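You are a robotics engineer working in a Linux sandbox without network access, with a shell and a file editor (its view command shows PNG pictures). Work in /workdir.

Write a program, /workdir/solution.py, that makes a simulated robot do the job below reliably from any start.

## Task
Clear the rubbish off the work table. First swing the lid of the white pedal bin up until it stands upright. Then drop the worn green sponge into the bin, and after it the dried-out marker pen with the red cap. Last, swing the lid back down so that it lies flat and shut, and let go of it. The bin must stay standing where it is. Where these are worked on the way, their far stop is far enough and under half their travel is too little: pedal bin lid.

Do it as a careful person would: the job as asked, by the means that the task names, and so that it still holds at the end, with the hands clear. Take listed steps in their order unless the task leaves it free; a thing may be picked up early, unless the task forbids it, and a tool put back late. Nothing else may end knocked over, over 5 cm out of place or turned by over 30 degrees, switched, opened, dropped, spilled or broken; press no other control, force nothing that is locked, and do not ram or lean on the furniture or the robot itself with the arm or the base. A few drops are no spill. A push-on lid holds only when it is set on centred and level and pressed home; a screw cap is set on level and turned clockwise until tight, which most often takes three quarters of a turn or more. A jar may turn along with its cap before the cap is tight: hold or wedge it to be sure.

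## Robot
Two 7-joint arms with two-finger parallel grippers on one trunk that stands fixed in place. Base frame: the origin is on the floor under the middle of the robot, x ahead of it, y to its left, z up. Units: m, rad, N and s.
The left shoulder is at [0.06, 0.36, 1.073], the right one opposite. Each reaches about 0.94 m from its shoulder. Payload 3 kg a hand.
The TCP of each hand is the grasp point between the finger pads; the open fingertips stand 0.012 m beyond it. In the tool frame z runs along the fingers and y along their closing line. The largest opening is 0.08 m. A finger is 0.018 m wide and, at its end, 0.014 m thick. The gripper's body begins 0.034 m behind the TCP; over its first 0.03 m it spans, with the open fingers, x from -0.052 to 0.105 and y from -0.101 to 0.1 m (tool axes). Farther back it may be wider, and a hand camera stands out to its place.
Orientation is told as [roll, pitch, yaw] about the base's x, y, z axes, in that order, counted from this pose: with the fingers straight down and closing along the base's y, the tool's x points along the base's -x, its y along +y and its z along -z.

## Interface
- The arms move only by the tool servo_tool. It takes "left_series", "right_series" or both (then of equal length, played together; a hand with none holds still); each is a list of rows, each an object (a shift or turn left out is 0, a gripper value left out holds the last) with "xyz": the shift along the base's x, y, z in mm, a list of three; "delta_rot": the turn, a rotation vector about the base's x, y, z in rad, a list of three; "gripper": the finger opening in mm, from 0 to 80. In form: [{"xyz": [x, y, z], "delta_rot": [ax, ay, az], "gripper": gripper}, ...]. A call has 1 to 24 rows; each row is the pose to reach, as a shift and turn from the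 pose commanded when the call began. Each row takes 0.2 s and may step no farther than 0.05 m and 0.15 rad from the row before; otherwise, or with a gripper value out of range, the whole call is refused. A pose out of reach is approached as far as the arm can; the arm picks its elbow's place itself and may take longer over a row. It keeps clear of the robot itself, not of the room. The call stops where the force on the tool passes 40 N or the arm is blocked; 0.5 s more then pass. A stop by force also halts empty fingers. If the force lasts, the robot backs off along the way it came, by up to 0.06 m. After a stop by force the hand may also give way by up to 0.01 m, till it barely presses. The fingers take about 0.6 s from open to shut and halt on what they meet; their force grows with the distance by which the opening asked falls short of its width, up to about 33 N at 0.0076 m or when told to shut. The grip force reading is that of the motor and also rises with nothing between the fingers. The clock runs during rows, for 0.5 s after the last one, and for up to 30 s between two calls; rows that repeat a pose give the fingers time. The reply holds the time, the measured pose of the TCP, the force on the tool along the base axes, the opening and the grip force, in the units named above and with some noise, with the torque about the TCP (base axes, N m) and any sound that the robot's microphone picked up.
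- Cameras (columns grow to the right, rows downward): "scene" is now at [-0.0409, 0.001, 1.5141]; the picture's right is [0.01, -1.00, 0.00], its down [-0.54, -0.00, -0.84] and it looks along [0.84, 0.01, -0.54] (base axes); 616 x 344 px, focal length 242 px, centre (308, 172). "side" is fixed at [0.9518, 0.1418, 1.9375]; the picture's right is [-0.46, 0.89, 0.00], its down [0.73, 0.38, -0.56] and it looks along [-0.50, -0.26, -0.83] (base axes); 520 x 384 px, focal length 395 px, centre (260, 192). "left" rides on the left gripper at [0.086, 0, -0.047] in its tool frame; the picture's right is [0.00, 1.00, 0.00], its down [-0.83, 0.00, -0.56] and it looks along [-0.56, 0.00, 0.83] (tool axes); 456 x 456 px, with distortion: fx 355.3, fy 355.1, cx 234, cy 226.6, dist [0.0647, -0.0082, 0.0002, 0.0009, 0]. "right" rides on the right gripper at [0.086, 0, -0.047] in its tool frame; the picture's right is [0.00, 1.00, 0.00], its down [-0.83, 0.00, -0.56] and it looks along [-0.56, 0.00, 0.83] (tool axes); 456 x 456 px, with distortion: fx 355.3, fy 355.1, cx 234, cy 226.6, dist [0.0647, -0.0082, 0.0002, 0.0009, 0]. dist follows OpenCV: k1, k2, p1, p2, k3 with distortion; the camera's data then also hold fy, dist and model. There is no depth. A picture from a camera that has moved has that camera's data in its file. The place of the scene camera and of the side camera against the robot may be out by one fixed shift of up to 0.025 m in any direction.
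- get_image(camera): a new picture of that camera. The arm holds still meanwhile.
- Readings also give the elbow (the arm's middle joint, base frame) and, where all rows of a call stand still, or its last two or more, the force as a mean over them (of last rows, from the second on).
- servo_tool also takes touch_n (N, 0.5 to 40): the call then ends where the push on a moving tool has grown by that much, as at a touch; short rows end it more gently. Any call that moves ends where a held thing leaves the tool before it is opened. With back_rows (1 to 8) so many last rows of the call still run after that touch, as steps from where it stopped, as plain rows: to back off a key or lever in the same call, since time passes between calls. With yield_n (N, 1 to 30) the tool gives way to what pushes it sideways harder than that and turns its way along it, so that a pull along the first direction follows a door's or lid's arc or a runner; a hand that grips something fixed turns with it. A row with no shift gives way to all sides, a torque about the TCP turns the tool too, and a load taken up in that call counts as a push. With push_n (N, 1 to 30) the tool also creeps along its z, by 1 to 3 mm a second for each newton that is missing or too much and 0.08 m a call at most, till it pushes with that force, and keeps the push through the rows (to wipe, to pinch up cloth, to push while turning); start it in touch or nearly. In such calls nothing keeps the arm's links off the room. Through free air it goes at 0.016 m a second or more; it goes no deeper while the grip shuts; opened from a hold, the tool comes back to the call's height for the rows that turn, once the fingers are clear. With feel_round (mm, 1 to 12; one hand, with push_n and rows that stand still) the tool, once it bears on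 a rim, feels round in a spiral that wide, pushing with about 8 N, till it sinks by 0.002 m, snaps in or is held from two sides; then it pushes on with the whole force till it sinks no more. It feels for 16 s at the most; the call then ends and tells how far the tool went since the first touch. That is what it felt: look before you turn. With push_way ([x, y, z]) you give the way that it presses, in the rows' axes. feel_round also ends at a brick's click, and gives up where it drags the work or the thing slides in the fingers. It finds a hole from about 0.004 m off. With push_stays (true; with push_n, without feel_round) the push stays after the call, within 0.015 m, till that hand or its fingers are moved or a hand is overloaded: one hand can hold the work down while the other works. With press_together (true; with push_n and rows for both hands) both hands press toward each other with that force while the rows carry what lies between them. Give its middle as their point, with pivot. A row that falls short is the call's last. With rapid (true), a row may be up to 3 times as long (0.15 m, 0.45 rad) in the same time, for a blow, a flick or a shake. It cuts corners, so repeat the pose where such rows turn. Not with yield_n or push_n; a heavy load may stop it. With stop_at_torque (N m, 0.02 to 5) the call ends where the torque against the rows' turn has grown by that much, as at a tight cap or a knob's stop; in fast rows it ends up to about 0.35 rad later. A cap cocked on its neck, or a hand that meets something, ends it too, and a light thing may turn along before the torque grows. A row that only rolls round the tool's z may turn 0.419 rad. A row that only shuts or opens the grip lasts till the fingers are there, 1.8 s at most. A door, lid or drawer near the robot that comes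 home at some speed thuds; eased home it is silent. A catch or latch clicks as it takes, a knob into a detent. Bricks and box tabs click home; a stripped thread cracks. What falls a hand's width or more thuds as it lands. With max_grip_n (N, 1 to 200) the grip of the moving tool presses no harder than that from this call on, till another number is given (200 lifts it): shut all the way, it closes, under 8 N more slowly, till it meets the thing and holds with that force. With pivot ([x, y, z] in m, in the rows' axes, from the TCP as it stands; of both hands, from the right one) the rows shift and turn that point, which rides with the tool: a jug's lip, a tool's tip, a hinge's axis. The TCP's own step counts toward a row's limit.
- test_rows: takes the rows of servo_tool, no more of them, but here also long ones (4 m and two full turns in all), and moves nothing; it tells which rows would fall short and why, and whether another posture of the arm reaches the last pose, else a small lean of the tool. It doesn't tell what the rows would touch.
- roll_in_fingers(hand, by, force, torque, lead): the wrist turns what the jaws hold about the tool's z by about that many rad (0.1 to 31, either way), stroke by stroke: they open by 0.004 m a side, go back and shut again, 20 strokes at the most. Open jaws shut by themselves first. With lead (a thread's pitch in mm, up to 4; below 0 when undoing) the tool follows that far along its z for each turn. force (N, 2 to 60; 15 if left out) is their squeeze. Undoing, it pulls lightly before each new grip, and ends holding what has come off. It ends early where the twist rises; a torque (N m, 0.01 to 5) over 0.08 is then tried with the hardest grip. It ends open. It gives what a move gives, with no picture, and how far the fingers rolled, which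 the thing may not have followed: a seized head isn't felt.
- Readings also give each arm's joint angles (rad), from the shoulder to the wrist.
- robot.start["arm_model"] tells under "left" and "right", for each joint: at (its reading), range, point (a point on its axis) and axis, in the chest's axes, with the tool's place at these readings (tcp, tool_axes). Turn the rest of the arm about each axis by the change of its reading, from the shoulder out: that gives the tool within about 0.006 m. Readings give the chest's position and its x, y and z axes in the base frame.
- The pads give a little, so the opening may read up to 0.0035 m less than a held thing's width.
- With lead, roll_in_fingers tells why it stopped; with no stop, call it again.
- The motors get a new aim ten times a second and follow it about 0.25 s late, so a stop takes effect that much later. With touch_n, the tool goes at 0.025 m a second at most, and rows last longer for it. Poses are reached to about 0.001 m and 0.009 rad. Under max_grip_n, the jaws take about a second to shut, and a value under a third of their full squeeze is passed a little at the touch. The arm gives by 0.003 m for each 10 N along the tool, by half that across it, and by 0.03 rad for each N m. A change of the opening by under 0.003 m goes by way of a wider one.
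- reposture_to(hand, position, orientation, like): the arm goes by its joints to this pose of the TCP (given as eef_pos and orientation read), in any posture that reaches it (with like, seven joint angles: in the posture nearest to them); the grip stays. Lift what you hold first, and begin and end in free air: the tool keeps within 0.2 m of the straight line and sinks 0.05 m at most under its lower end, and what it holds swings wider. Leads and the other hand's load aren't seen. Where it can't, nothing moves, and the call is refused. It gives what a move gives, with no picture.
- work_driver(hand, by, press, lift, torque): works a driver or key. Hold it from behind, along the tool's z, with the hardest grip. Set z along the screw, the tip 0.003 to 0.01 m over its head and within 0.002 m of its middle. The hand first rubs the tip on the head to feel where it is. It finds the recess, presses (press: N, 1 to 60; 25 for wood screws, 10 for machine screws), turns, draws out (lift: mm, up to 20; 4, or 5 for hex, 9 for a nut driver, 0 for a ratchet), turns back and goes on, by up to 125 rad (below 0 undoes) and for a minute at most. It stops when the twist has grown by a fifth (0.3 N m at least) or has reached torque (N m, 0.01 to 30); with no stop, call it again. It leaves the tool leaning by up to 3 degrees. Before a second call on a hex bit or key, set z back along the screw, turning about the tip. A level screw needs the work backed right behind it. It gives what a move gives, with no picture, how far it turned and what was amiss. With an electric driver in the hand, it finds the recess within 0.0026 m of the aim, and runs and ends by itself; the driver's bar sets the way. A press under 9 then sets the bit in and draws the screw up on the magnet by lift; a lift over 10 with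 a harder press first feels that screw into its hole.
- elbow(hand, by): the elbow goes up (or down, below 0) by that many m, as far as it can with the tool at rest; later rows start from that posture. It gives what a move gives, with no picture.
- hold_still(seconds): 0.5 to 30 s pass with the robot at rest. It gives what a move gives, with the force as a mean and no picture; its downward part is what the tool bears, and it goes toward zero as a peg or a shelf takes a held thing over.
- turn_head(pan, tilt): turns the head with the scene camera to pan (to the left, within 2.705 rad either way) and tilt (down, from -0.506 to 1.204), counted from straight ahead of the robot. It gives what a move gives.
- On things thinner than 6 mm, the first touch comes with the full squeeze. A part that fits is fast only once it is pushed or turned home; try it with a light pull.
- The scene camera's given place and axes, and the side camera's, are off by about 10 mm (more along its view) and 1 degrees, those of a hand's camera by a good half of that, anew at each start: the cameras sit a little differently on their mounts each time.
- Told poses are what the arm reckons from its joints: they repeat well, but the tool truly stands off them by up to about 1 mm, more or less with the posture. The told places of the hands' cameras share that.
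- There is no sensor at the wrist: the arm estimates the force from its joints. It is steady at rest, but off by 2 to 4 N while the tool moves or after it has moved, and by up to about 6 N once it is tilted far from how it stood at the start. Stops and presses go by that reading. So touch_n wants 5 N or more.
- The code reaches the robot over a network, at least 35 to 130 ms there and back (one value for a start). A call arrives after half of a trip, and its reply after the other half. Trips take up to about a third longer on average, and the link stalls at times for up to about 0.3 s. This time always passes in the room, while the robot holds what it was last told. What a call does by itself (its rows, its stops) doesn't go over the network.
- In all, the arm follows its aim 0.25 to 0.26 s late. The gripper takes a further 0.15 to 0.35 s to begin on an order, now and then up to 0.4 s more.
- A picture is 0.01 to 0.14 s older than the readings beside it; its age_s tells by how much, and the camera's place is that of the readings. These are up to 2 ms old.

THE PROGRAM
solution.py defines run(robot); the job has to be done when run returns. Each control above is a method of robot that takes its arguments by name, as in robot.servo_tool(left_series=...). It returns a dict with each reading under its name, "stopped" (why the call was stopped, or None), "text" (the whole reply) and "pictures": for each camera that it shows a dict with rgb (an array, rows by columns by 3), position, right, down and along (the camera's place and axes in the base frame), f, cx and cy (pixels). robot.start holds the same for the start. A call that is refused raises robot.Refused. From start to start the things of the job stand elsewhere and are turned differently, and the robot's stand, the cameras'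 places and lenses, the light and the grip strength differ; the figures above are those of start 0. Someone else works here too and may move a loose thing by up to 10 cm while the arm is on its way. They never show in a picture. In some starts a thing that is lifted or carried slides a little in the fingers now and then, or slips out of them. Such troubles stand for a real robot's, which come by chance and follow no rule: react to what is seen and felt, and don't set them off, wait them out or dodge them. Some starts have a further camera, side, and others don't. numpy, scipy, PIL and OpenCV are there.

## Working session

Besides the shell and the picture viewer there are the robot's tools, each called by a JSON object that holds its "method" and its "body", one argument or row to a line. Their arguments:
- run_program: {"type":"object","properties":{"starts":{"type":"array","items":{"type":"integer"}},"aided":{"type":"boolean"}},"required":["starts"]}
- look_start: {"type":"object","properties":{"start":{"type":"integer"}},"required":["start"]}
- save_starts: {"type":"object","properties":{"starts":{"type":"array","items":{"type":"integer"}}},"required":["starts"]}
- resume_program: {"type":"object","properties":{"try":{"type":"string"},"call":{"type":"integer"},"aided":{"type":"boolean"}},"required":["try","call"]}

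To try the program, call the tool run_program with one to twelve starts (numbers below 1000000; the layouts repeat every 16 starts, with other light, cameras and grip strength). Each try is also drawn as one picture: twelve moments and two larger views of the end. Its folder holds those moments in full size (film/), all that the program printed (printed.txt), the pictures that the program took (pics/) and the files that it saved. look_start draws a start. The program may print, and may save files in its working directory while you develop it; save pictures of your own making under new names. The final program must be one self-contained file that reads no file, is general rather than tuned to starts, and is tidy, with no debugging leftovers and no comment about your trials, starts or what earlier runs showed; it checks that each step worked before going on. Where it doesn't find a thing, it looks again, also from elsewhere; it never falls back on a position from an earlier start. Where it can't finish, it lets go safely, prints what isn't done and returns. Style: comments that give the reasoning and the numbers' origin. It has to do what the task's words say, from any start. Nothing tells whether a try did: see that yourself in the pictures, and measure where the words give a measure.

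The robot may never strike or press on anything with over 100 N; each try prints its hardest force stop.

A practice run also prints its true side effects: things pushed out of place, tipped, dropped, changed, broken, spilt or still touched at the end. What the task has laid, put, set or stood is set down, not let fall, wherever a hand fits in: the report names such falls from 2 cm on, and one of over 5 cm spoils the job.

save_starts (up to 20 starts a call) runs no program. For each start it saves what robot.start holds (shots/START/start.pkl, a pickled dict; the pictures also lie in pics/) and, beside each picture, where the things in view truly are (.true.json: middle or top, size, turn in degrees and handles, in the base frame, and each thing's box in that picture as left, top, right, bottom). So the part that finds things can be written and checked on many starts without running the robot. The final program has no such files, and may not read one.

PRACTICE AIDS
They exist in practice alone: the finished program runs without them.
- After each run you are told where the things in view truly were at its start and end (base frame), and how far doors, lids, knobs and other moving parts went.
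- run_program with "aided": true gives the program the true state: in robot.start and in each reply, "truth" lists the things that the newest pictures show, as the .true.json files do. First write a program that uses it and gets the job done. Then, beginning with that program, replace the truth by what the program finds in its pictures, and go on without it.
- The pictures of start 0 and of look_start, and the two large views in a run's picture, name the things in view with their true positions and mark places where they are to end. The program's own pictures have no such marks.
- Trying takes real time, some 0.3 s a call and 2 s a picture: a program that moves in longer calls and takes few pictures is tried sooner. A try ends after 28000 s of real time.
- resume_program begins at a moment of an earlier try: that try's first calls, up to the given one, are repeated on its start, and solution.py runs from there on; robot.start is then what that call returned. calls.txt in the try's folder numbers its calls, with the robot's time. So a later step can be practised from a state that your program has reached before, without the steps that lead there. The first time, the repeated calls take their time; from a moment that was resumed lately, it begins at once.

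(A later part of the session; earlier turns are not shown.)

{"method": "run_program", "body": {
  "starts": [0,8,15,2]
}}

```text
start 0: the program ran to its end; ended at 253 s after 144 calls; force stops 0; side effects: none; picture: runs/008_start0/film.png
truly, at the start (base frame, m): pedal bin lid middle [0.599, -0.05, 1.063], turned to -0.0 degrees (shut 0.0, open 94.0); sponge middle [0.545, -0.48, 0.716]; pedal bin middle [0.6, -0.05, 0.872], turned -90.0 degrees; marker pen middle [0.595, 0.188, 0.709], turned -147.0 degrees
truly, at the end (base frame, m): pedal bin lid middle [0.6, -0.05, 1.063], turned to -0.0 degrees (shut 0.0, open 94.0); sponge middle [0.585, -0.071, 0.74]; pedal bin middle [0.601, -0.05, 0.872], turned -90.0 degrees; marker pen middle [0.608, 0.034, 0.733], turned 175.0 degrees
truly, parts that move: pedal bin lid turns from 0 (shut) to 94 (open) degrees: -0 at the start, -0 to 94 on the way, -0 at the end; pedal turns from 0 (shut) to 6 (open) degrees: -0 at the start, -0 to -0 on the way, -0 at the end; kitchen scale tare button slides from 0 (shut) to 2 (open) mm: -0 at the start, -0 to -0 on the way, -0 at the end
))
  [62 t=96] best_route side 1 cost 101.34 n40 top 1.27
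  [62 t=96] best_route side -1 cost 0.43 n40 top 1.12
  [66 t=103] find ('sponge', 'right', (array([ 0.5469, -0.4794,  0.7157]), 51))
  [68 t=113] holds (True, 0.037)
  [69 t=115] best_route side -1 cost 1.89 n24 top 1.15
  [70 t=119] holds (True, 0.0324)
  [71 t=122] holds (True, 0.0324)
  [72 t=123] holds (True, 0.0324)
  [73 t=124] holds (True, 0.0324)
   [74 t=126] servo_tool ['heard: thud'] None
  [74 t=126] best_route side -1 cost 0.47 n12 top 1.13
  [78 t=133] best_route 
  [81 t=140] area_inside 0.0072503826
  [82 t=140] mouth_is_dark True
  [82 t=140] stands_there True
  [83 t=140] find ('marker pen', 'left', (array([0.5941, 0.1913, 0.7097]), 33))
  [83 t=140] best_route side 1 cost 0.60 n40 top 1.12
  [83 t=140] best_route side -1 cost 101.43 n40 top 1.27
  [87 t=147] find ('marker pen', 'left', (array([0.5955, 0.1877, 0.7097]), 31))
  [89 t=155] holds (False, 0.0)
Trying to drop the marker pen into the bin: the fingers missed the marker pen.
  [91 t=159] best_route 
  [95 t=164] mouth_is_dark True
  [95 t=164] stands_there True
  [95 t=164] best_route side 1 cost 0.60 n12 top 1.22
  [99 t=170] best_route 
  [102 t=176] area_inside 0.0
  [103 t=176] find ('marker pen', 'left', (array([0.661 , 0.1588, 0.7097]), 35))
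  [103 t=176] best_route side 1 cost 1.23 n40 top 1.12
  [103 t=176] best_route side -1 cost 101.95 n40 top 1.28
  [107 t=184] find ('marker pen', 'left', (array([0.663 , 0.1534, 0.7097]), 34))
  [107 t=184] best_route side 1 cost 0.84 n40 top 0.81
  [111 t=187] find ('marker pen', 'left', (array([0.6627, 0.1528, 0.7097]), 34))
  [113 t=194] holds (True, 0.0158)
  [114 t=196] best_route side 1 cost 2.64 n24 top 1.37
  [115 t=201] holds (True, 0.0158)
  [116 t=203] holds (True, 0.0158)
  [117 t=205] holds (True, 0.0158)
  [118 t=206] holds (True, 0.0158)
   [119 t=209] servo_tool ['heard: thud'] None
  [119 t=209] best_route side 1 cost 0.51 n12 top 1.13
  [123 t=211] best_route 
  [126 t=217] area_inside 0.00091442215
  [127 t=217] mouth_is_dark True
  [127 t=217] stands_there True
  [127 t=217] best_route side 1 cost 1.03 n18 top 1.34
  [127 t=217] best_route side -1 cost 1.09 n18 top 1.34
  [138 t=246] lead_tab ('left', Cradle(cost=0.1, flip=1, skew=0, slants=(30, -45), opening=0.048))
  [139 t=246] lies_flat True
  [139 t=246] best_route 
  [144 t=253] mouth_is_dark False
  [144 t=253] stands_there True
Done: the sponge and the marker pen are in the bin, and its lid is shut.

start 8: the program ran to its end; ended at 214 s after 121 calls; force stops 0; side effects: none; picture: runs/008_start8/film.png
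truly, at the start (base frame, m): pedal bin lid middle [0.577, -0.107, 1.063], turned to -0.0 degrees (shut 0.0, open 94.0); sponge middle [0.662, -0.557, 0.716]; pedal bin middle [0.577, -0.108, 0.872], turned -174.0 degrees; marker pen middle [0.658, 0.106, 0.709], turned 28.0 degrees
truly, at the end (base frame, m): pedal bin lid middle [0.577, -0.107, 1.063], turned to -0.0 degrees (shut 0.0, open 94.0); sponge middle [0.624, -0.105, 0.74]; pedal bin middle [0.577, -0.108, 0.872], turned -174.0 degrees; marker pen middle [0.513, -0.099, 0.732], turned -73.0 degrees
truly, parts that move: pedal bin lid turns from 0 (shut) to 94 (open) degrees: -0 at the start, -0 to 94 on the way, -0 at the end; pedal turns from 0 (shut) to 6 (open) degrees: -0 at the start, -0 to -0 on the way, -0 at the end; kitchen scale tare button slides from 0 (shut) to 2 (open) mm: -0 at the start, -0 to -0 on the way, -0 at the end
te 
  [29 t=36] best_route 
  [33 t=39] best_route 
  [37 t=43] best_route 
  [41 t=49] fit_bin (array([ 0.5771, -0.1076,  0.6993]), np.float64(97.6), np.float64(0.98))
  [41 t=49] best_route side 1 cost 0.96 n18 top 1.34
  [41 t=49] best_route side -1 cost 1.83 n18 top 1.34
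  [45 t=55] fit_bin (array([ 0.5772, -0.1076,  0.6998]), np.float64(97.5), np.float64(0.97))
  [53 t=76] lead_tab ('left', Cradle(cost=0.1, flip=-1, skew=0, slants=(30, -45), opening=0.048))
  [53 t=76] best_route 
  [58 t=85] mouth_is_dark True
  [58 t=85] stands_there True
  [59 t=85] mouth_is_dark True
  [59 t=85] stands_there True
  [60 t=85] find ('sponge', 'left', None)
  [61 t=85] find ('sponge', 'right', (array([ 0.6608, -0.5551,  0.7148]), 28))
  [61 t=85] best_route side 1 cost 102.22 n40 top 1.38
  [61 t=85] best_route side -1 cost 0.41 n40 top 1.12
  [65 t=93] find ('sponge', 'right', (array([ 0.6656, -0.5562,  0.7148]), 27))
  [67 t=104] holds (True, 0.0361)
  [68 t=106] best_route side -1 cost 3.31 n24 top 1.38
  [69 t=111] holds (True, 0.0323)
  [70 t=114] holds (True, 0.0323)
  [71 t=116] holds (True, 0.0323)
  [72 t=117] holds (True, 0.0323)
   [73 t=120] servo_tool ['heard: thud'] None
  [73 t=120] best_route side -1 cost 0.47 n12 top 1.13
  [77 t=126] best_route 
  [80 t=132] area_inside 0.0072988393
  [81 t=132] mouth_is_dark True
  [81 t=132] stands_there True
  [82 t=132] find ('marker pen', 'left', (array([0.6603, 0.1065, 0.7088]), 207))
  [82 t=132] best_route side 1 cost 1.07 n40 top 1.12
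  [82 t=132] best_route side -1 cost 102.20 n40 top 1.31
  [86 t=140] find ('marker pen', 'left', (array([0.659 , 0.1074, 0.7088]), 208))
  [88 t=147] holds (True, 0.016)
  [89 t=149] best_route side 1 cost 2.02 n24 top 1.16
  [90 t=152] holds (True, 0.016)
  [91 t=157] holds (True, 0.016)
  [92 t=158] holds (True, 0.016)
  [93 t=160] holds (True, 0.016)
   [94 t=162] servo_tool ['heard: thud'] None
  [94 t=162] best_route side 1 cost 0.32 n12 top 1.13
  [98 t=167] best_route 
  [103 t=179] area_inside 0.0011069933
  [104 t=179] mouth_is_dark True
  [104 t=179] stands_there True
  [104 t=179] best_route side 1 cost 1.10 n18 top 1.34
  [104 t=179] best_route side -1 cost 1.44 n18 top 1.35
  [115 t=208] lead_tab ('left', Cradle(cost=0.1, flip=-1, skew=0, slants=(30, -45), opening=0.048))
  [116 t=208] lies_flat True
  [116 t=208] best_route 
  [121 t=214] mouth_is_dark False
  [121 t=214] stands_there True
Done: the sponge and the marker pen are in the bin, and its lid is shut.

start 15: the program ran to its end; ended at 213 s after 119 calls; force stops 0; side effects: none; picture: runs/008_start15/film.png
truly, at the start (base frame, m): pedal bin lid middle [0.571, -0.114, 1.063], turned to -0.0 degrees (shut 0.0, open 94.0); sponge middle [0.581, -0.465, 0.716]; pedal bin middle [0.571, -0.113, 0.872], turned -5.0 degrees; marker pen middle [0.584, 0.22, 0.709], turned -21.0 degrees
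truly, at the end (base frame, m): pedal bin lid middle [0.571, -0.114, 1.063], turned to -0.0 degrees (shut 0.0, open 94.0); sponge middle [0.572, -0.134, 0.74]; pedal bin middle [0.571, -0.113, 0.872], turned -5.0 degrees; marker pen middle [0.543, -0.074, 0.732], turned 36.0 degrees
truly, parts that move: pedal bin lid turns from 0 (shut) to 94 (open) degrees: -0 at the start, -0 to 94 on the way, -0 at the end; pedal turns from 0 (shut) to 6 (open) degrees: -0 at the start, -0 to -0 on the way, -0 at the end; kitchen scale tare button slides from 0 (shut) to 2 (open) mm: -0 at the start, -0 to -0 on the way, -0 at the end
1] best_route 
  [37 t=44] best_route 
  [41 t=51] fit_bin (array([ 0.5711, -0.1127,  0.698 ]), np.float64(265.9), np.float64(0.95))
  [41 t=51] best_route side 1 cost 101.10 n18 top 1.35
  [41 t=51] best_route side -1 cost 0.68 n18 top 1.35
  [45 t=58] fit_bin (array([ 0.5711, -0.1127,  0.6999]), np.float64(266.6), np.float64(0.96))
  [53 t=79] lead_tab ('right', Cradle(cost=0.0, flip=1, skew=0, slants=(25, -35), opening=0.038))
  [53 t=79] best_route 
  [57 t=84] mouth_is_dark True
  [57 t=84] stands_there True
  [58 t=84] mouth_is_dark True
  [58 t=84] stands_there True
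  [59 t=84] find ('sponge', 'left', None)
  [60 t=84] find ('sponge', 'right', (array([ 0.581 , -0.465 ,  0.7149]), 27))
  [60 t=84] best_route side 1 cost 101.27 n40 top 1.29
  [60 t=84] best_route side -1 cost 0.38 n40 top 1.12
  [64 t=91] find ('sponge', 'right', (array([ 0.583 , -0.465 ,  0.7149]), 27))
  [66 t=102] holds (True, 0.0358)
  [67 t=104] best_route side -1 cost 1.89 n24 top 1.14
  [68 t=107] holds (True, 0.0323)
  [69 t=110] holds (True, 0.0323)
  [70 t=111] holds (True, 0.0323)
  [71 t=112] holds (True, 0.0323)
   [72 t=115] servo_tool ['heard: thud'] None
  [72 t=115] best_route side -1 cost 0.48 n12 top 1.13
  [76 t=121] best_route 
  [80 t=127] area_inside 0.006949623
  [81 t=127] mouth_is_dark True
  [81 t=127] stands_there True
  [82 t=127] find ('marker pen', 'left', (array([0.5849, 0.2208, 0.7089]), 158))
  [82 t=127] best_route side 1 cost 0.39 n40 top 1.12
  [82 t=127] best_route side -1 cost 2.78 n40 top 1.41
  [86 t=133] find ('marker pen', 'left', (array([0.5887, 0.2189, 0.7089]), 159))
  [88 t=141] holds (True, 0.016)
  [89 t=142] best_route side 1 cost 2.50 n24 top 1.42
  [90 t=147] holds (True, 0.016)
  [91 t=151] holds (True, 0.016)
  [92 t=153] holds (True, 0.016)
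  [93 t=154] holds (True, 0.016)
   [94 t=157] servo_tool ['heard: thud, thud'] None
  [94 t=157] best_route side 1 cost 0.90 n12 top 1.13
  [98 t=164] best_route side 1 cost 2.95 n1 top 1.27
  [102 t=178] area_inside 0.0007838456
  [103 t=178] mouth_is_dark True
  [103 t=178] stands_there True
  [103 t=178] best_route side 1 cost 101.25 n18 top 1.38
  [103 t=178] best_route side -1 cost 0.77 n18 top 1.35
  [114 t=209] lead_tab ('right', Cradle(cost=0.0, flip=1, skew=0, slants=(25, -35), opening=0.038))
  [115 t=209] lies_flat True
  [115 t=209] best_route 
  [119 t=213] mouth_is_dark False
  [119 t=213] stands_there True
Done: the sponge and the marker pen are in the bin, and its lid is shut.

start 2: the program ran to its end; ended at 372 s after 255 calls; force stops 1, the hardest at 40 N; side effects: none; picture: runs/008_start2/film.png
truly, at the start (base frame, m): pedal bin lid middle [0.599, 0.05, 1.063], turned to -0.0 degrees (shut 0.0, open 94.0); sponge middle [0.678, -0.162, 0.716]; pedal bin middle [0.6, 0.05, 0.872], turned -90.0 degrees; marker pen middle [0.615, 0.352, 0.709], turned -15.0 degrees
truly, at the end (base frame, m): pedal bin lid middle [0.599, 0.05, 1.063], turned to -0.0 degrees (shut 0.0, open 94.0); sponge middle [0.581, 0.02, 0.74]; pedal bin middle [0.6, 0.05, 0.872], turned -90.0 degrees; marker pen middle [0.553, -0.02, 0.733], turned -33.0 degrees
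truly, parts that move: pedal bin lid turns from 0 (shut) to 94 (open) degrees: -0 at the start, -0 to 94 on the way, -0 at the end; pedal turns from 0 (shut) to 6 (open) degrees: -0 at the start, -0 to -0 on the way, -0 at the end; kitchen scale tare button slides from 0 (shut) to 2 (open) mm: -0 at the start, -0 to -0 on the way, -0 at the end
] best_route 
  [126 t=184] best_route 
  [130 t=188] best_route 
  [134 t=194] best_route 
  [138 t=200] best_route 
  [142 t=204] best_route 
  [146 t=208] best_route 
  [149 t=213] fit_bin (array([0.6   , 0.0499, 0.6967]), np.float64(179.0), np.float64(0.93))
  [150 t=213] find ('marker pen', 'left', (array([0.6162, 0.3501, 0.7057]), 165))
  [150 t=213] best_route side 1 cost 0.36 n40 top 1.12
  [150 t=213] best_route side -1 cost 101.30 n40 top 1.30
  [154 t=222] find ('marker pen', 'left', (array([0.6206, 0.3516, 0.7057]), 165))
   [155 t=227] servo_tool [] stopped in row 11 (left hand): the force on the tool passed its limit at 40 N (the readings are from after the stop); the commanded pose is now the measured one
  [156 t=230] holds (True, 0.0157)
  [157 t=231] best_route side 1 cost 0.48 n24 top 1.15
  [158 t=234] holds (True, 0.0157)
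  [159 t=236] holds (True, 0.0157)
  [160 t=237] holds (True, 0.0157)
  [161 t=238] holds (True, 0.0157)
   [162 t=241] servo_tool ['heard: thud'] None
  [162 t=241] best_route side 1 cost 0.46 n12 top 1.12
  [166 t=247] best_route 
  [169 t=254] area_inside 0.0009986043
  [170 t=254] mouth_is_dark True
  [170 t=254] stands_there False
  [172 t=255] fit_bin (array([0.6017, 0.0624, 0.7132]), np.float64(179.0), np.float64(0.91))
  [172 t=255] best_route 
  [176 t=261] best_route 
  [180 t=265] best_route 
  [184 t=268] best_route 
  [187 t=273] best_route 
  [191 t=278] best_route 
  [195 t=282] best_route 
  [199 t=285] best_route 
  [203 t=293] fit_bin (array([0.5996, 0.0497, 0.6966]), np.float64(178.3), np.float64(0.93))
  [203 t=293] best_route side 1 cost 0.99 n18 top 1.34
  [203 t=293] best_route side -1 cost 1.03 n18 top 1.34
  [214 t=322] lead_tab ('left', Cradle(cost=0.0, flip=1, skew=0, slants=(25, -35), opening=0.038))
  [215 t=322] lies_flat False
  [215 t=322] best_route 
  [220 t=331] mouth_is_dark False
  [220 t=331] stands_there False
  [222 t=332] fit_bin (array([0.6192, 0.063 , 0.6744]), np.float64(178.8), np.float64(1.0))
  [222 t=332] best_route 
  [226 t=337] best_route 
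  [230 t=341] best_route 
  [234 t=344] best_route 
  [238 t=352] best_route 
  [242 t=357] best_route 
  [246 t=360] best_route 
  [250 t=364] best_route 
  [254 t=371] fit_bin (array([0.6   , 0.0495, 0.6951]), np.float64(180.6), np.float64(0.99))
Trying to shut the lid: the lid did not follow.
  [255 t=371] mouth_is_dark False
  [255 t=371] stands_there True
Done: the sponge and the marker pen are in the bin, and its lid is shut.
```

```bash
cd /workdir; grep -v "best_route $" runs/008_start2/printed.txt | head -32 | cut -c1-170; python3 - <<'E'
import pickle,numpy as np
np.set_printoptions(precision=4,suppress=True,linewidth=200)
L=pickle.load(open('runs/008_start2/calls.pkl','rb'))
for i in (153,155,156):
    n,k,r=L[i]; print(i,n,{a:b for a,b in k.items() if 'series' not in a},k['left_series'][-1],r['left_eef_pos'],r['left_orientation'],r['left_contact_force'])
for s in (0,8,15,2):
    L=pickle.load(open(f'runs/008_start{s}/calls.pkl','rb'))
    for i,(n,k,r) in enumerate(L):
        if 'touch_n' in k:
            h='left' if 'left_series' in k else 'right'; print(s,i,r[h+'_eef_pos'],r[h+'_orientation'],r[h+'_contact_force'],L[i+1][2][h+'_contact_force'])
        if n=='reposture_to': print('   ',s,i,'reposture',np.array(L[i-1][2].get(k['hand']+'_joint angles',[0])).round(2),np.array(r[k['hand']+'_joint angles']).round(2),round(r['t']-L[i-1][2].get('t',0),1)) if s==0 else 0
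E
```

```text
  [2 t=1] fit_bin (array([0.6184, 0.0627, 0.6753]), np.float64(180.5), np.float64(1.0))
  [42 t=50] fit_bin (array([0.5996, 0.0493, 0.6955]), np.float64(180.6), np.float64(0.99))
  [42 t=50] best_route side 1 cost 1.24 n18 top 1.33
  [42 t=50] best_route side -1 cost 0.95 n18 top 1.33
  [46 t=57] fit_bin (array([0.5996, 0.0495, 0.7014]), np.float64(180.2), np.float64(0.99))
  [54 t=78] lead_tab ('right', Cradle(cost=0.1, flip=-1, skew=0, slants=(30, -45), opening=0.048))
  [59 t=89] mouth_is_dark True
  [59 t=89] stands_there False
  [61 t=90] fit_bin (array([0.6012, 0.0624, 0.7137]), np.float64(180.2), np.float64(0.88))
  [92 t=126] fit_bin (array([0.5996, 0.0496, 0.6967]), np.float64(179.3), np.float64(0.93))
  [93 t=126] mouth_is_dark True
  [93 t=126] stands_there True
  [94 t=126] find ('sponge', 'left', None)
  [95 t=126] find ('sponge', 'right', (array([ 0.673 , -0.1618,  0.7117]), 173))
  [95 t=126] best_route side 1 cost 102.29 n40 top 1.30
  [95 t=126] best_route side -1 cost 1.56 n40 top 1.12
  [99 t=136] find ('sponge', 'right', (array([ 0.6765, -0.1617,  0.7117]), 173))
  [101 t=144] holds (True, 0.0371)
  [102 t=146] best_route side -1 cost 3.87 n24 top 1.36
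  [103 t=151] holds (True, 0.031)
  [105 t=158] holds (True, 0.0307)
  [106 t=160] holds (True, 0.0307)
  [107 t=161] holds (True, 0.0307)
   [108 t=163] servo_tool ['heard: thud'] None
  [108 t=163] best_route side -1 cost 0.08 n12 top 1.12
  [115 t=172] area_inside 0.0040077963
  [116 t=172] mouth_is_dark True
  [116 t=172] stands_there False
  [118 t=173] fit_bin (array([0.601 , 0.062 , 0.7142]), np.float64(179.3), np.float64(0.91))
  [149 t=213] fit_bin (array([0.6   , 0.0499, 0.6967]), np.float64(179.0), np.float64(0.93))
  [150 t=213] find ('marker pen', 'left', (array([0.6162, 0.3501, 0.7057]), 165))
  [150 t=213] best_route side 1 cost 0.36 n40 top 1.12
153 servo_tool {} {'xyz': [91.5403641078032, -25.89275954323994, -152.71369075663367], 'delta_rot': [-0.002382027651093033, -0.001527141798303022, -0.0965937286521611]} [0.6159, 0.3498, 0.8122] [-0.004, -0.002, -0.269] [-0.6, 1.0, 1.1]
155 servo_tool {'touch_n': 15} {'xyz': [4.749461206720262, 1.8428558599050127, -100.51369075663364], 'delta_rot': [0.00438533365901699, 0.0008768558111356155, 0.005408197923629605]} [0.6204, 0.3519, 0.7119] [-0.004, -0.003, -0.267] [-0.6, -1.5, 1.7]
156 servo_tool {'max_grip_n': 30} {'gripper': 0} [0.6203, 0.352, 0.7118] [-0.004, -0.003, -0.267] [-0.8, -0.7, 1.1]
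    0 6 reposture [ 0.53 -0.94 -0.41  2.24 -0.33  1.78  0.21] [-0.23 -0.81 -0.    2.26 -0.    1.69 -0.23] 2.8
    0 10 reposture [ 0.17 -0.85 -0.22  2.26 -0.18  1.71 -0.  ] [-0.23 -0.82 -0.    2.26 -0.01  1.69 -0.23] 1.4
    0 26 reposture [ 0.17 -0.85 -0.23  2.26 -0.17  1.71 -0.  ] [-0.23 -0.81 -0.    2.26 -0.    1.69 -0.23] 1.4
    0 42 reposture [ 0.06 -0.83 -0.17  2.26 -0.13  1.7  -0.08] [-0.22 -0.81 -0.01  2.26 -0.01  1.69 -0.23] 1.3
    0 58 reposture [-1.65  1.43  2.59  2.14 -0.73  2.25  0.89] [-0.23 -0.8  -0.01  2.26  0.    1.69 -0.24] 5.7
0 67 [0.5471, -0.4801, 0.7158] [-0.002, 0.009, 0.892] [0.1, -0.1, 0.0] [0.1, 0.2, -0.4]
0 88 [0.5973, 0.1896, 0.7172] [-0.003, 0.264, 0.576] [1.1, 1.0, 0.5] [1.1, 1.4, 0.1]
0 112 [0.6835, 0.1665, 0.7177] [0.009, 0.523, 0.595] [1.1, 0.0, -0.1] [1.7, 0.0, -0.3]
    0 143 reposture [ 0.29 -0.87 -0.3   2.25 -0.22  1.73  0.06] [-0.23 -0.81 -0.01  2.26 -0.    1.69 -0.23] 1.6
8 66 [0.6656, -0.5556, 0.7154] [0.003, 0.002, 0.487] [-0.1, 1.0, 1.0] [0.9, 1.7, 0.7]
8 87 [0.6638, 0.1094, 0.7174] [0.0, 0.522, 0.462] [1.1, -0.2, 1.3] [0.9, -0.1, 1.0]
15 65 [0.5826, -0.4657, 0.7146] [-0.005, 0.004, 0.463] [-0.2, -1.4, 1.7] [-0.2, -1.4, 1.7]
15 87 [0.5889, 0.2185, 0.7151] [0.0, 0.0, -0.384] [-1.9, -1.1, 2.8] [-1.6, -0.5, 2.2]
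2 100 [0.6787, -0.1627, 0.7155] [0.0, 0.527, -0.328] [1.2, 2.2, 2.1] [0.1, -0.2, 5.6]
2 155 [0.6204, 0.3519, 0.7119] [-0.004, -0.003, -0.267] [-0.6, -1.5, 1.7] [-0.8, -0.7, 1.1]
```

View /workdir/runs/008_start0/film.png

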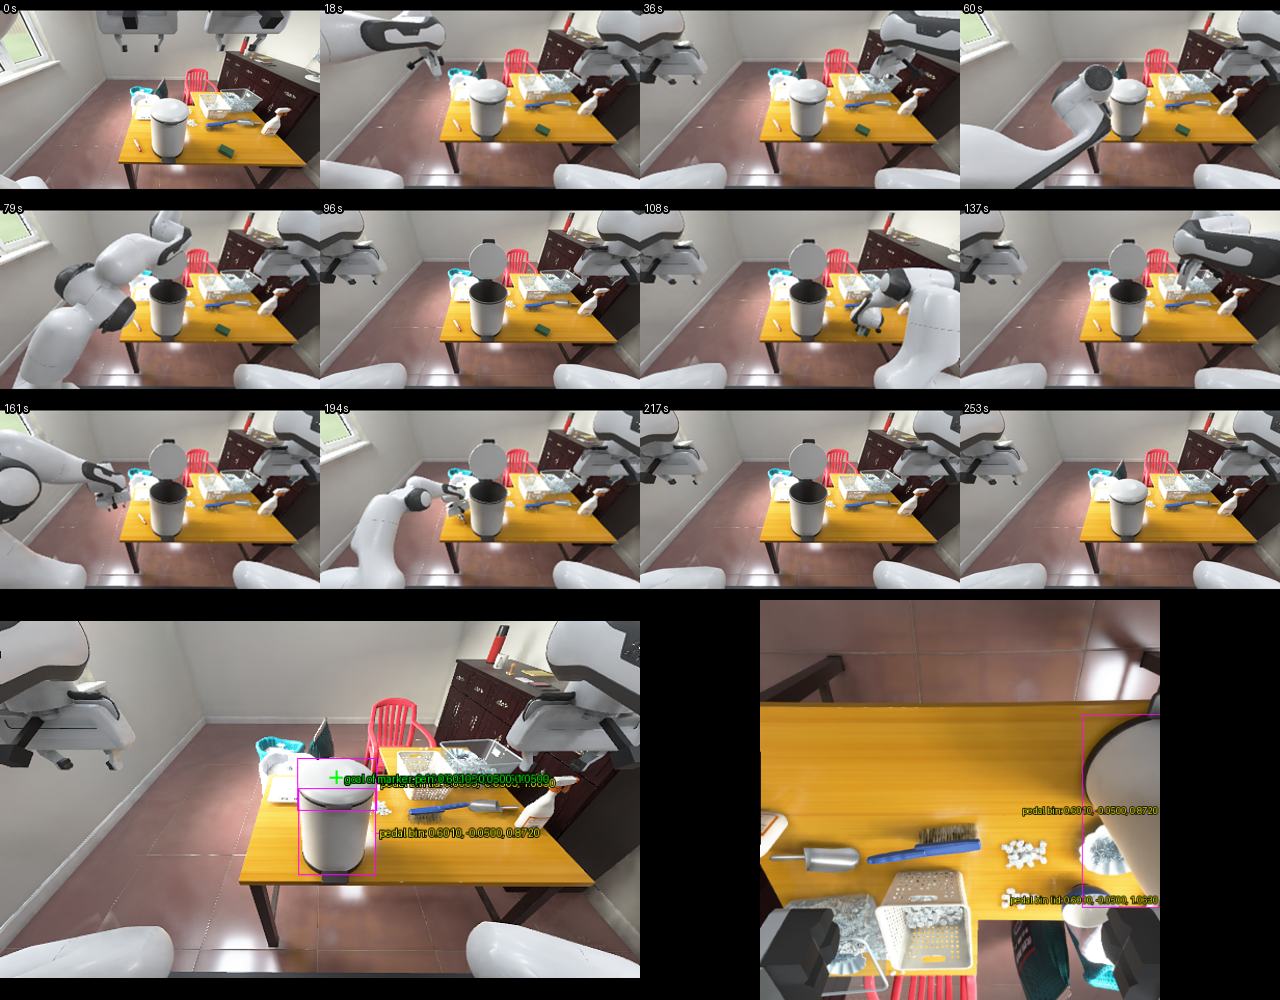

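```bash
cd /workdir && cat dev/mk.sh && wc -l dev/p*.py && cat dev/p1_head.py dev/p2_vision.py
```

```text
cd /workdir; cat dev/p1_head.py dev/p2_vision.py dev/p2b_items.py dev/p3_arm.py dev/p4_poses.py dev/p5_robot.py dev/p6_job.py "$@" > solution.py; python3 -c "import solution"; rm -rf __pycache__
  128 dev/p1_head.py
  181 dev/p2_vision.py
  105 dev/p2b_items.py
  220 dev/p3_arm.py
  147 dev/p4_poses.py
   65 dev/p5_robot.py
  310 dev/p6_job.py
 1156 total
"""Open the pedal bin, drop in the sponge and then the marker pen, and shut the bin again.

The bin is found by its two black rings. Fitting them in several views also measures the
table's height and how each camera sits on its mount. The lid is not squeezed: its tab lies
loosely between the open fingers, so a small error in the hinge's place cannot drag the bin.
Every move is first rehearsed on a model of the arm, because the robot does not keep its
links off the room by itself.

Lengths are in m and angles in rad, unless a name or a comment says otherwise.
"""
from dataclasses import dataclass, replace
from typing import Callable

import cv2
import numpy as np
from numpy.lib.stride_tricks import sliding_window_view
from scipy.ndimage import gaussian_filter1d, map_coordinates
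from scipy.optimize import least_squares
from scipy.spatial.transform import Rotation

HANDS = ("left", "right")
UP = np.array([0.0, 0.0, 1.0])
FINGERS_DOWN = np.diag([-1.0, 1.0, -1.0])   # the tool's axes at orientation [0, 0, 0]
DEGREE = np.pi / 180

# The bin's shape, measured in close pictures of it. Its place is never assumed.
BIN_RADIUS = 0.125      # over all
BIN_HEIGHT = 0.345
WALL_RADIUS = 0.123
BAND_BOTTOM = 0.3365    # lower edge of the black band under the rim, above the table
FOOT_RING_TOP = 0.026   # upper edge of the black ring round the foot
PEDAL_HEIGHT = 0.039
HINGE_HEIGHT = 0.349    # the hinge lies on the rim, opposite the tab
TAB_REACH = 0.144       # from the lid's middle to the tab's front edge
UPRIGHT = 94 * DEGREE   # the lid's far stop; its own weight holds it there

# From the robot's data sheet.
FULL_OPENING = 0.08
FINGERTIP = 0.012       # how far the tips stand beyond the TCP
FINGER_WIDTH = 0.018
FINGER_THICKNESS = 0.014
CAMERA_IN_TOOL = np.array([0.086, 0.0, -0.047])
MAX_ROWS = 24


class Trouble(Exception):
    """A step did not work as planned."""


# ---------------------------------------------------------------------------- geometry

def unit(vector):
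    return np.asarray(vector, float) / np.linalg.norm(vector)


def turn(rotation_vector):
    """Rotation matrix (or matrices) of a rotation vector (or vectors)."""
    return Rotation.from_rotvec(rotation_vector).as_matrix()


def turn_between(axes_from, axes_to):
    """Rotation vector (or vectors), in the base frame, that takes one set of axes to another."""
    return Rotation.from_matrix(axes_to @ np.swapaxes(axes_from, -1, -2)).as_rotvec()


def heading(angle):
    """Level unit vector (or vectors) at this angle from the base's x."""
    return np.stack([np.cos(angle), np.sin(angle), np.zeros_like(angle)], -1)


def bearing(vector):
    return np.arctan2(vector[..., 1], vector[..., 0])


def ramp(value, none, full):
    """0 up to one limit, 1 from the other on, and straight in between."""
    return np.clip((value - none) / (full - none), 0, 1)


def grid(*ranges):
    """All combinations of the given values, one to a row."""
    return np.stack(np.meshgrid(*ranges, indexing="ij"), -1).reshape(-1, len(ranges))


def cylinder_distance(points, centre, radius, low, high):
    """Signed distance to a cylinder that stands along z round the given (x, y)."""
    sideways = np.hypot(points[..., 0] - centre[0], points[..., 1] - centre[1]) - radius
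    lengthwise = np.maximum(low - points[..., 2], points[..., 2] - high)
    outside = np.hypot(np.maximum(sideways, 0), np.maximum(lengthwise, 0))
    return outside + np.minimum(np.maximum(sideways, lengthwise), 0)


@dataclass
class Bin:
    foot: np.ndarray    # middle of its underside, so foot[2] is the table's height
    facing: float       # bearing of the tab and the pedal

    @property
    def mouth(self):
        return self.foot + BIN_HEIGHT * UP

    @property
    def hinge(self):
        return self.place([-BIN_RADIUS, 0, HINGE_HEIGHT])

    def place(self, points):
        """Base coordinates of points that are given from the foot, with x toward the pedal."""
        return self.foot + np.asarray(points) @ turn(self.facing * UP).T

    def lid_axes(self, lid):
        """Columns: from the hinge to the tab, along the hinge, out of the lid's top."""
        side = heading(self.facing + np.pi / 2)
        return turn(np.multiply.outer(-lid, side)) @ turn(self.facing * UP)

    def on_lid(self, points, lid):
        """Base coordinates of points that are given from the lid's middle, in its axes."""
        return self.hinge + (np.asarray(points) + [BIN_RADIUS, 0, 0]) @ self.lid_axes(lid).T

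    def distance(self, points, lid):
        """Distance of points to the nearest of body, pedal, lid and tab."""
        in_lid = (points - self.hinge) @ self.lid_axes(lid) - [BIN_RADIUS, 0, 0]
        pedal = self.foot + 0.14 * heading(self.facing)
        return np.min([
            cylinder_distance(points, self.foot, BIN_RADIUS, self.foot[2], self.mouth[2]),
            cylinder_distance(points, pedal, 0.05, self.foot[2], self.foot[2] + 0.045),
            cylinder_distance(in_lid, (0, 0), BIN_RADIUS, -0.004, 0.032),
            cylinder_distance(in_lid, (0.108, 0), 0.045, 0, 0.004)], axis=0)



# ---------------------------------------------------------------------------- seeing the bin

# Points on the lower front edge of the shut lid's tab, short of its rounded corners.
TAB_EDGE = grid([TAB_REACH], np.linspace(-0.025, 0.025, 15), [HINGE_HEIGHT + 0.001])


class View:
    """A picture with its camera's data.

    The mount is the camera's shift and turn against its told place, in its own axes. All
    views of one camera share it, so they all gain when it is measured.
    """

    def __init__(self, camera, picture, mount):
        self.camera, self.mount = camera, mount
        self.rgb = np.asarray(picture["rgb"], np.float32)
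        self.grey, self.brightest = self.rgb.mean(2), self.rgb.max(2)
        self.position = np.array(picture["position"])
        self.axes = np.column_stack([picture[name] for name in ("right", "down", "along")])
        self.focal = np.array([picture["f"], picture.get("fy", picture["f"])])
        self.centre = np.array([picture["cx"], picture["cy"]])
        self.dist = picture.get("dist", [0] * 5)

    def project(self, points):
        """Pixels of points. What is behind or far beside the camera lands off the picture."""
        local = ((points - self.position) @ self.axes - self.mount[:3]) @ turn(self.mount[3:])
        x, y = (np.clip(local[..., i] / np.maximum(local[..., 2], 1e-6), -1.5, 1.5) for i in (0, 1))
        k1, k2, p1, p2, k3 = self.dist
        r2 = x * x + y * y
        gain = 1 + r2 * (k1 + r2 * (k2 + r2 * k3)) + 2 * (p1 * y + p2 * x)
        return np.stack([x * gain + p2 * r2, y * gain + p1 * r2], -1) * self.focal + self.centre

    def sample(self, image, points, outside=np.nan):
        """Values of an image, which lies over the picture, where it shows these points."""
        pixels = self.project(points)
        return map_coordinates(np.asarray(image, np.float32), [pixels[..., 1], pixels[..., 0]],
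                               order=1, cval=outside)

    def paleness(self):
        """1 for white or grey, falling to 0 for dark or strongly coloured."""
        rgb = cv2.GaussianBlur(self.rgb, (0, 0), 1)
        saturation = 1 - rgb.min(2) / (rgb.max(2) + 1)
        return ramp(saturation, 0.6, 0.35) * ramp(rgb.mean(2), 30, 60)


def near_side(view, feet, count):
    """Directions from the bin's axis to the part of its wall that faces the camera."""
    to_camera = view.position - feet
    tangent = np.arccos(np.minimum(BIN_RADIUS / np.hypot(*to_camera.T[:2]), 1))
    angles = bearing(to_camera)[:, None] + np.outer(tangent, np.linspace(-0.85, 0.85, count))
    return heading(angles)


def spot_bin(view, lid, middle, spread, step):
    """Where, on a grid round middle, the view best shows a pale wall between two black rings.

    Gives the foot and a score, which is 0.6 to 0.8 for a bin in full view.
    """
    # A ring may lie half a step off the grid, so the dark is spread by that much.
    slack = 0.5 * step * view.focal[0] / np.linalg.norm(middle + BIN_HEIGHT * UP - view.position)
    dark = cv2.erode(view.grey, np.ones((2 * int(slack + 0.5) + 1,) * 2))
    pale = view.paleness()
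    feet = middle + grid(*(np.arange(-half, half + 1e-6, step) for half in spread))
    scores = []
    for some in np.array_split(feet, len(feet) // 5000 + 1):
        outward = near_side(view, some, 9)

        def at(image, height, radius=WALL_RADIUS, outside=np.nan):
            return view.sample(image, some[:, None] + radius * outward + height * UP, outside)

        beside_band = at(dark, BAND_BOTTOM - 0.03)
        if lid == 0:    # then the band has white on both sides
            beside_band = np.minimum(beside_band, at(dark, HINGE_HEIGHT + 0.024, radius=0.09))
        band = 1 - at(dark, BAND_BOTTOM + 0.003) / (beside_band + 1)
        ring = 1 - at(dark, FOOT_RING_TOP - 0.016) / (at(dark, FOOT_RING_TOP + 0.05) + 1)
        white = np.min([at(pale, height, outside=0) for height in (0.08, 0.18, 0.28)], axis=0)
        scores.extend(np.sqrt(np.prod([np.mean(white * np.fmax(contrast, 0), 1)
                                       for contrast in (band, ring)], axis=0)))
    return feet[np.argmax(scores)], max(scores)


def front_score(view, bin_):
    """How well the view shows the shut lid's dark tab and the pedal where bin_ has them.

    The tab alone is not enough, because the hinge looks much the same from above.
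    """
    if np.cos(bearing(view.position - bin_.foot) - bin_.facing) < 0.3:
        return 0.0  # from there the tab is not seen against the wall

    def patch(image, outward, sideways, height):
        return view.sample(image, bin_.place(grid(outward, sideways, [height]))).mean()

    middle = np.linspace(-0.03, 0.03, 9)
    left, tab, right = (patch(view.grey, (0.132, 0.140), sideways, HINGE_HEIGHT + 0.004)
                        for sideways in ((0.046, 0.054), middle, (-0.046, -0.054)))
    pedal = patch(view.brightest, (0.14, 0.155), middle, PEDAL_HEIGHT)
    return np.nan_to_num(np.clip(1 - np.array([tab, pedal]) / (min(left, right) + 1), 0, 1).prod())


def edge_near(view, points, to_wall):
    """Where, near a row of points, the picture shows something black to border on the wall.

    Gives for each point the pixel, the direction across the edge, and whether there is one.
    """
    pixels = view.project(points)
    across = np.gradient(pixels, axis=0) @ [[0, 1], [-1, 0]]
    across *= np.sum((view.project(points + 0.001 * to_wall) - pixels) * across, 1)[:, None]
    across /= np.linalg.norm(across, axis=1, keepdims=True) + 1e-12
    # Search 10 mm and 3 px to either side, in quarter pixels.
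    reach = 4 * int(3 + 0.010 * view.focal[0] / np.linalg.norm(points.mean(0) - view.position))
    steps = np.arange(-reach - 8, reach + 9 + reach // 2) / 4
    lines = pixels[:, None] + steps[:, None] * across[:, None]
    profile = map_coordinates(view.grey, [lines[..., 1], lines[..., 0]], order=1, cval=np.nan)
    # The edge is where the picture brightens fastest and then stays bright for half that
    # reach, which passes over the thin white rim of the open bin.
    rise = gaussian_filter1d(profile, 3, axis=1, order=1)[:, 8:2 * reach + 9]
    before = profile[:, :2 * reach + 1]
    after = sliding_window_view(profile[:, 16:], reach // 2 + 1, axis=1).min(2)
    rise = np.nan_to_num(rise * (before < 0.7 * after))
    return lines[np.arange(len(points)), rise.argmax(1) + 8], across, rise.max(1) > 1


def edge_misses(view, points, pixels, across):
    """How far, in m, the points lie beside the edges that were seen at these pixels."""
    in_pixels = np.abs(np.sum((view.project(points) - pixels) * across, 1))
    return in_pixels * np.linalg.norm(points - view.position, axis=1) / view.focal[0]


def bin_edges(view, bin_, lid):
    """The bin's sharp edges in a view: points in the bin's own axes, pixels and directions."""
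    own_axes = turn(bin_.facing * UP)
    camera = (view.position - bin_.foot) @ own_axes
    wall = WALL_RADIUS * near_side(view, bin_.foot[None], 40)[0] @ own_axes

    def past(points, height, half_width):
        """Whether the lines of sight pass beside the tab or the pedal, which is that high."""
        part = (height - points[:, 2:]) / (camera[2] - points[:, 2:])
        crossing = points + part * (camera - points)
        return (np.abs(crossing[:, 1]) > half_width) | (crossing[:, 0] < 0)

    band, ring = wall + BAND_BOTTOM * UP, wall + FOOT_RING_TOP * UP
    rows = [(band, -UP, past(band, HINGE_HEIGHT, 0.05) | (lid > 0)),
            (ring, UP, past(ring, PEDAL_HEIGHT, 0.055))]
    if lid == 0 and np.cos(bearing(camera)) > 0.6:
        rows.append((TAB_EDGE, -UP, True))
    found = []
    for points, to_wall, in_sight in rows:
        pixels, across, seen = edge_near(view, bin_.place(points), to_wall)
        found.append([part[seen & in_sight] for part in (points, pixels, across)])
    return [np.vstack(part) for part in zip(*found)]


def fit_bin(sightings, guess):
    """The bin that best fits sightings (view, edges), and the share of edges that agree.

    The mounts of the cameras are fitted along with it, and stay set.
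    """
    mounts = {view.camera: view.mount for view, _ in sightings}
    # The data sheet's errors of the mounts: 10 mm and 1 degree, and half of that on a hand.
    spreads = np.array([np.repeat([0.010, DEGREE], 3) / (2 if camera in HANDS else 1)
                        for camera in mounts])

    def misses(values):
        for mount, value in zip(mounts.values(), values[4:].reshape(-1, 6)):
            mount[:] = value
        bin_ = Bin(values[:3], values[3])
        return np.concatenate([np.sum((view.project(bin_.place(points)) - pixels) * across, 1)
                               for view, (points, pixels, across) in sightings])

    def residuals(values, cap):
        # The arctangent caps what a wrong edge can pull. One point counts as sure to 4 px
        # only, since the 60 or so of a view share the arm's error of up to 1 mm.
        return np.concatenate([cap * np.arctan(misses(values) / cap) / 4,
                               values[4:] / spreads.ravel(), [(values[3] - guess.facing) / 0.1]])

    values = np.concatenate([guess.foot, [guess.facing], *mounts.values()])
    for cap in (30, 6, 2):
        values = least_squares(residuals, values, args=(cap,), x_scale=0.01, max_nfev=30).x
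    return Bin(values[:3], values[3]), np.mean(np.abs(misses(values)) < 3)
```

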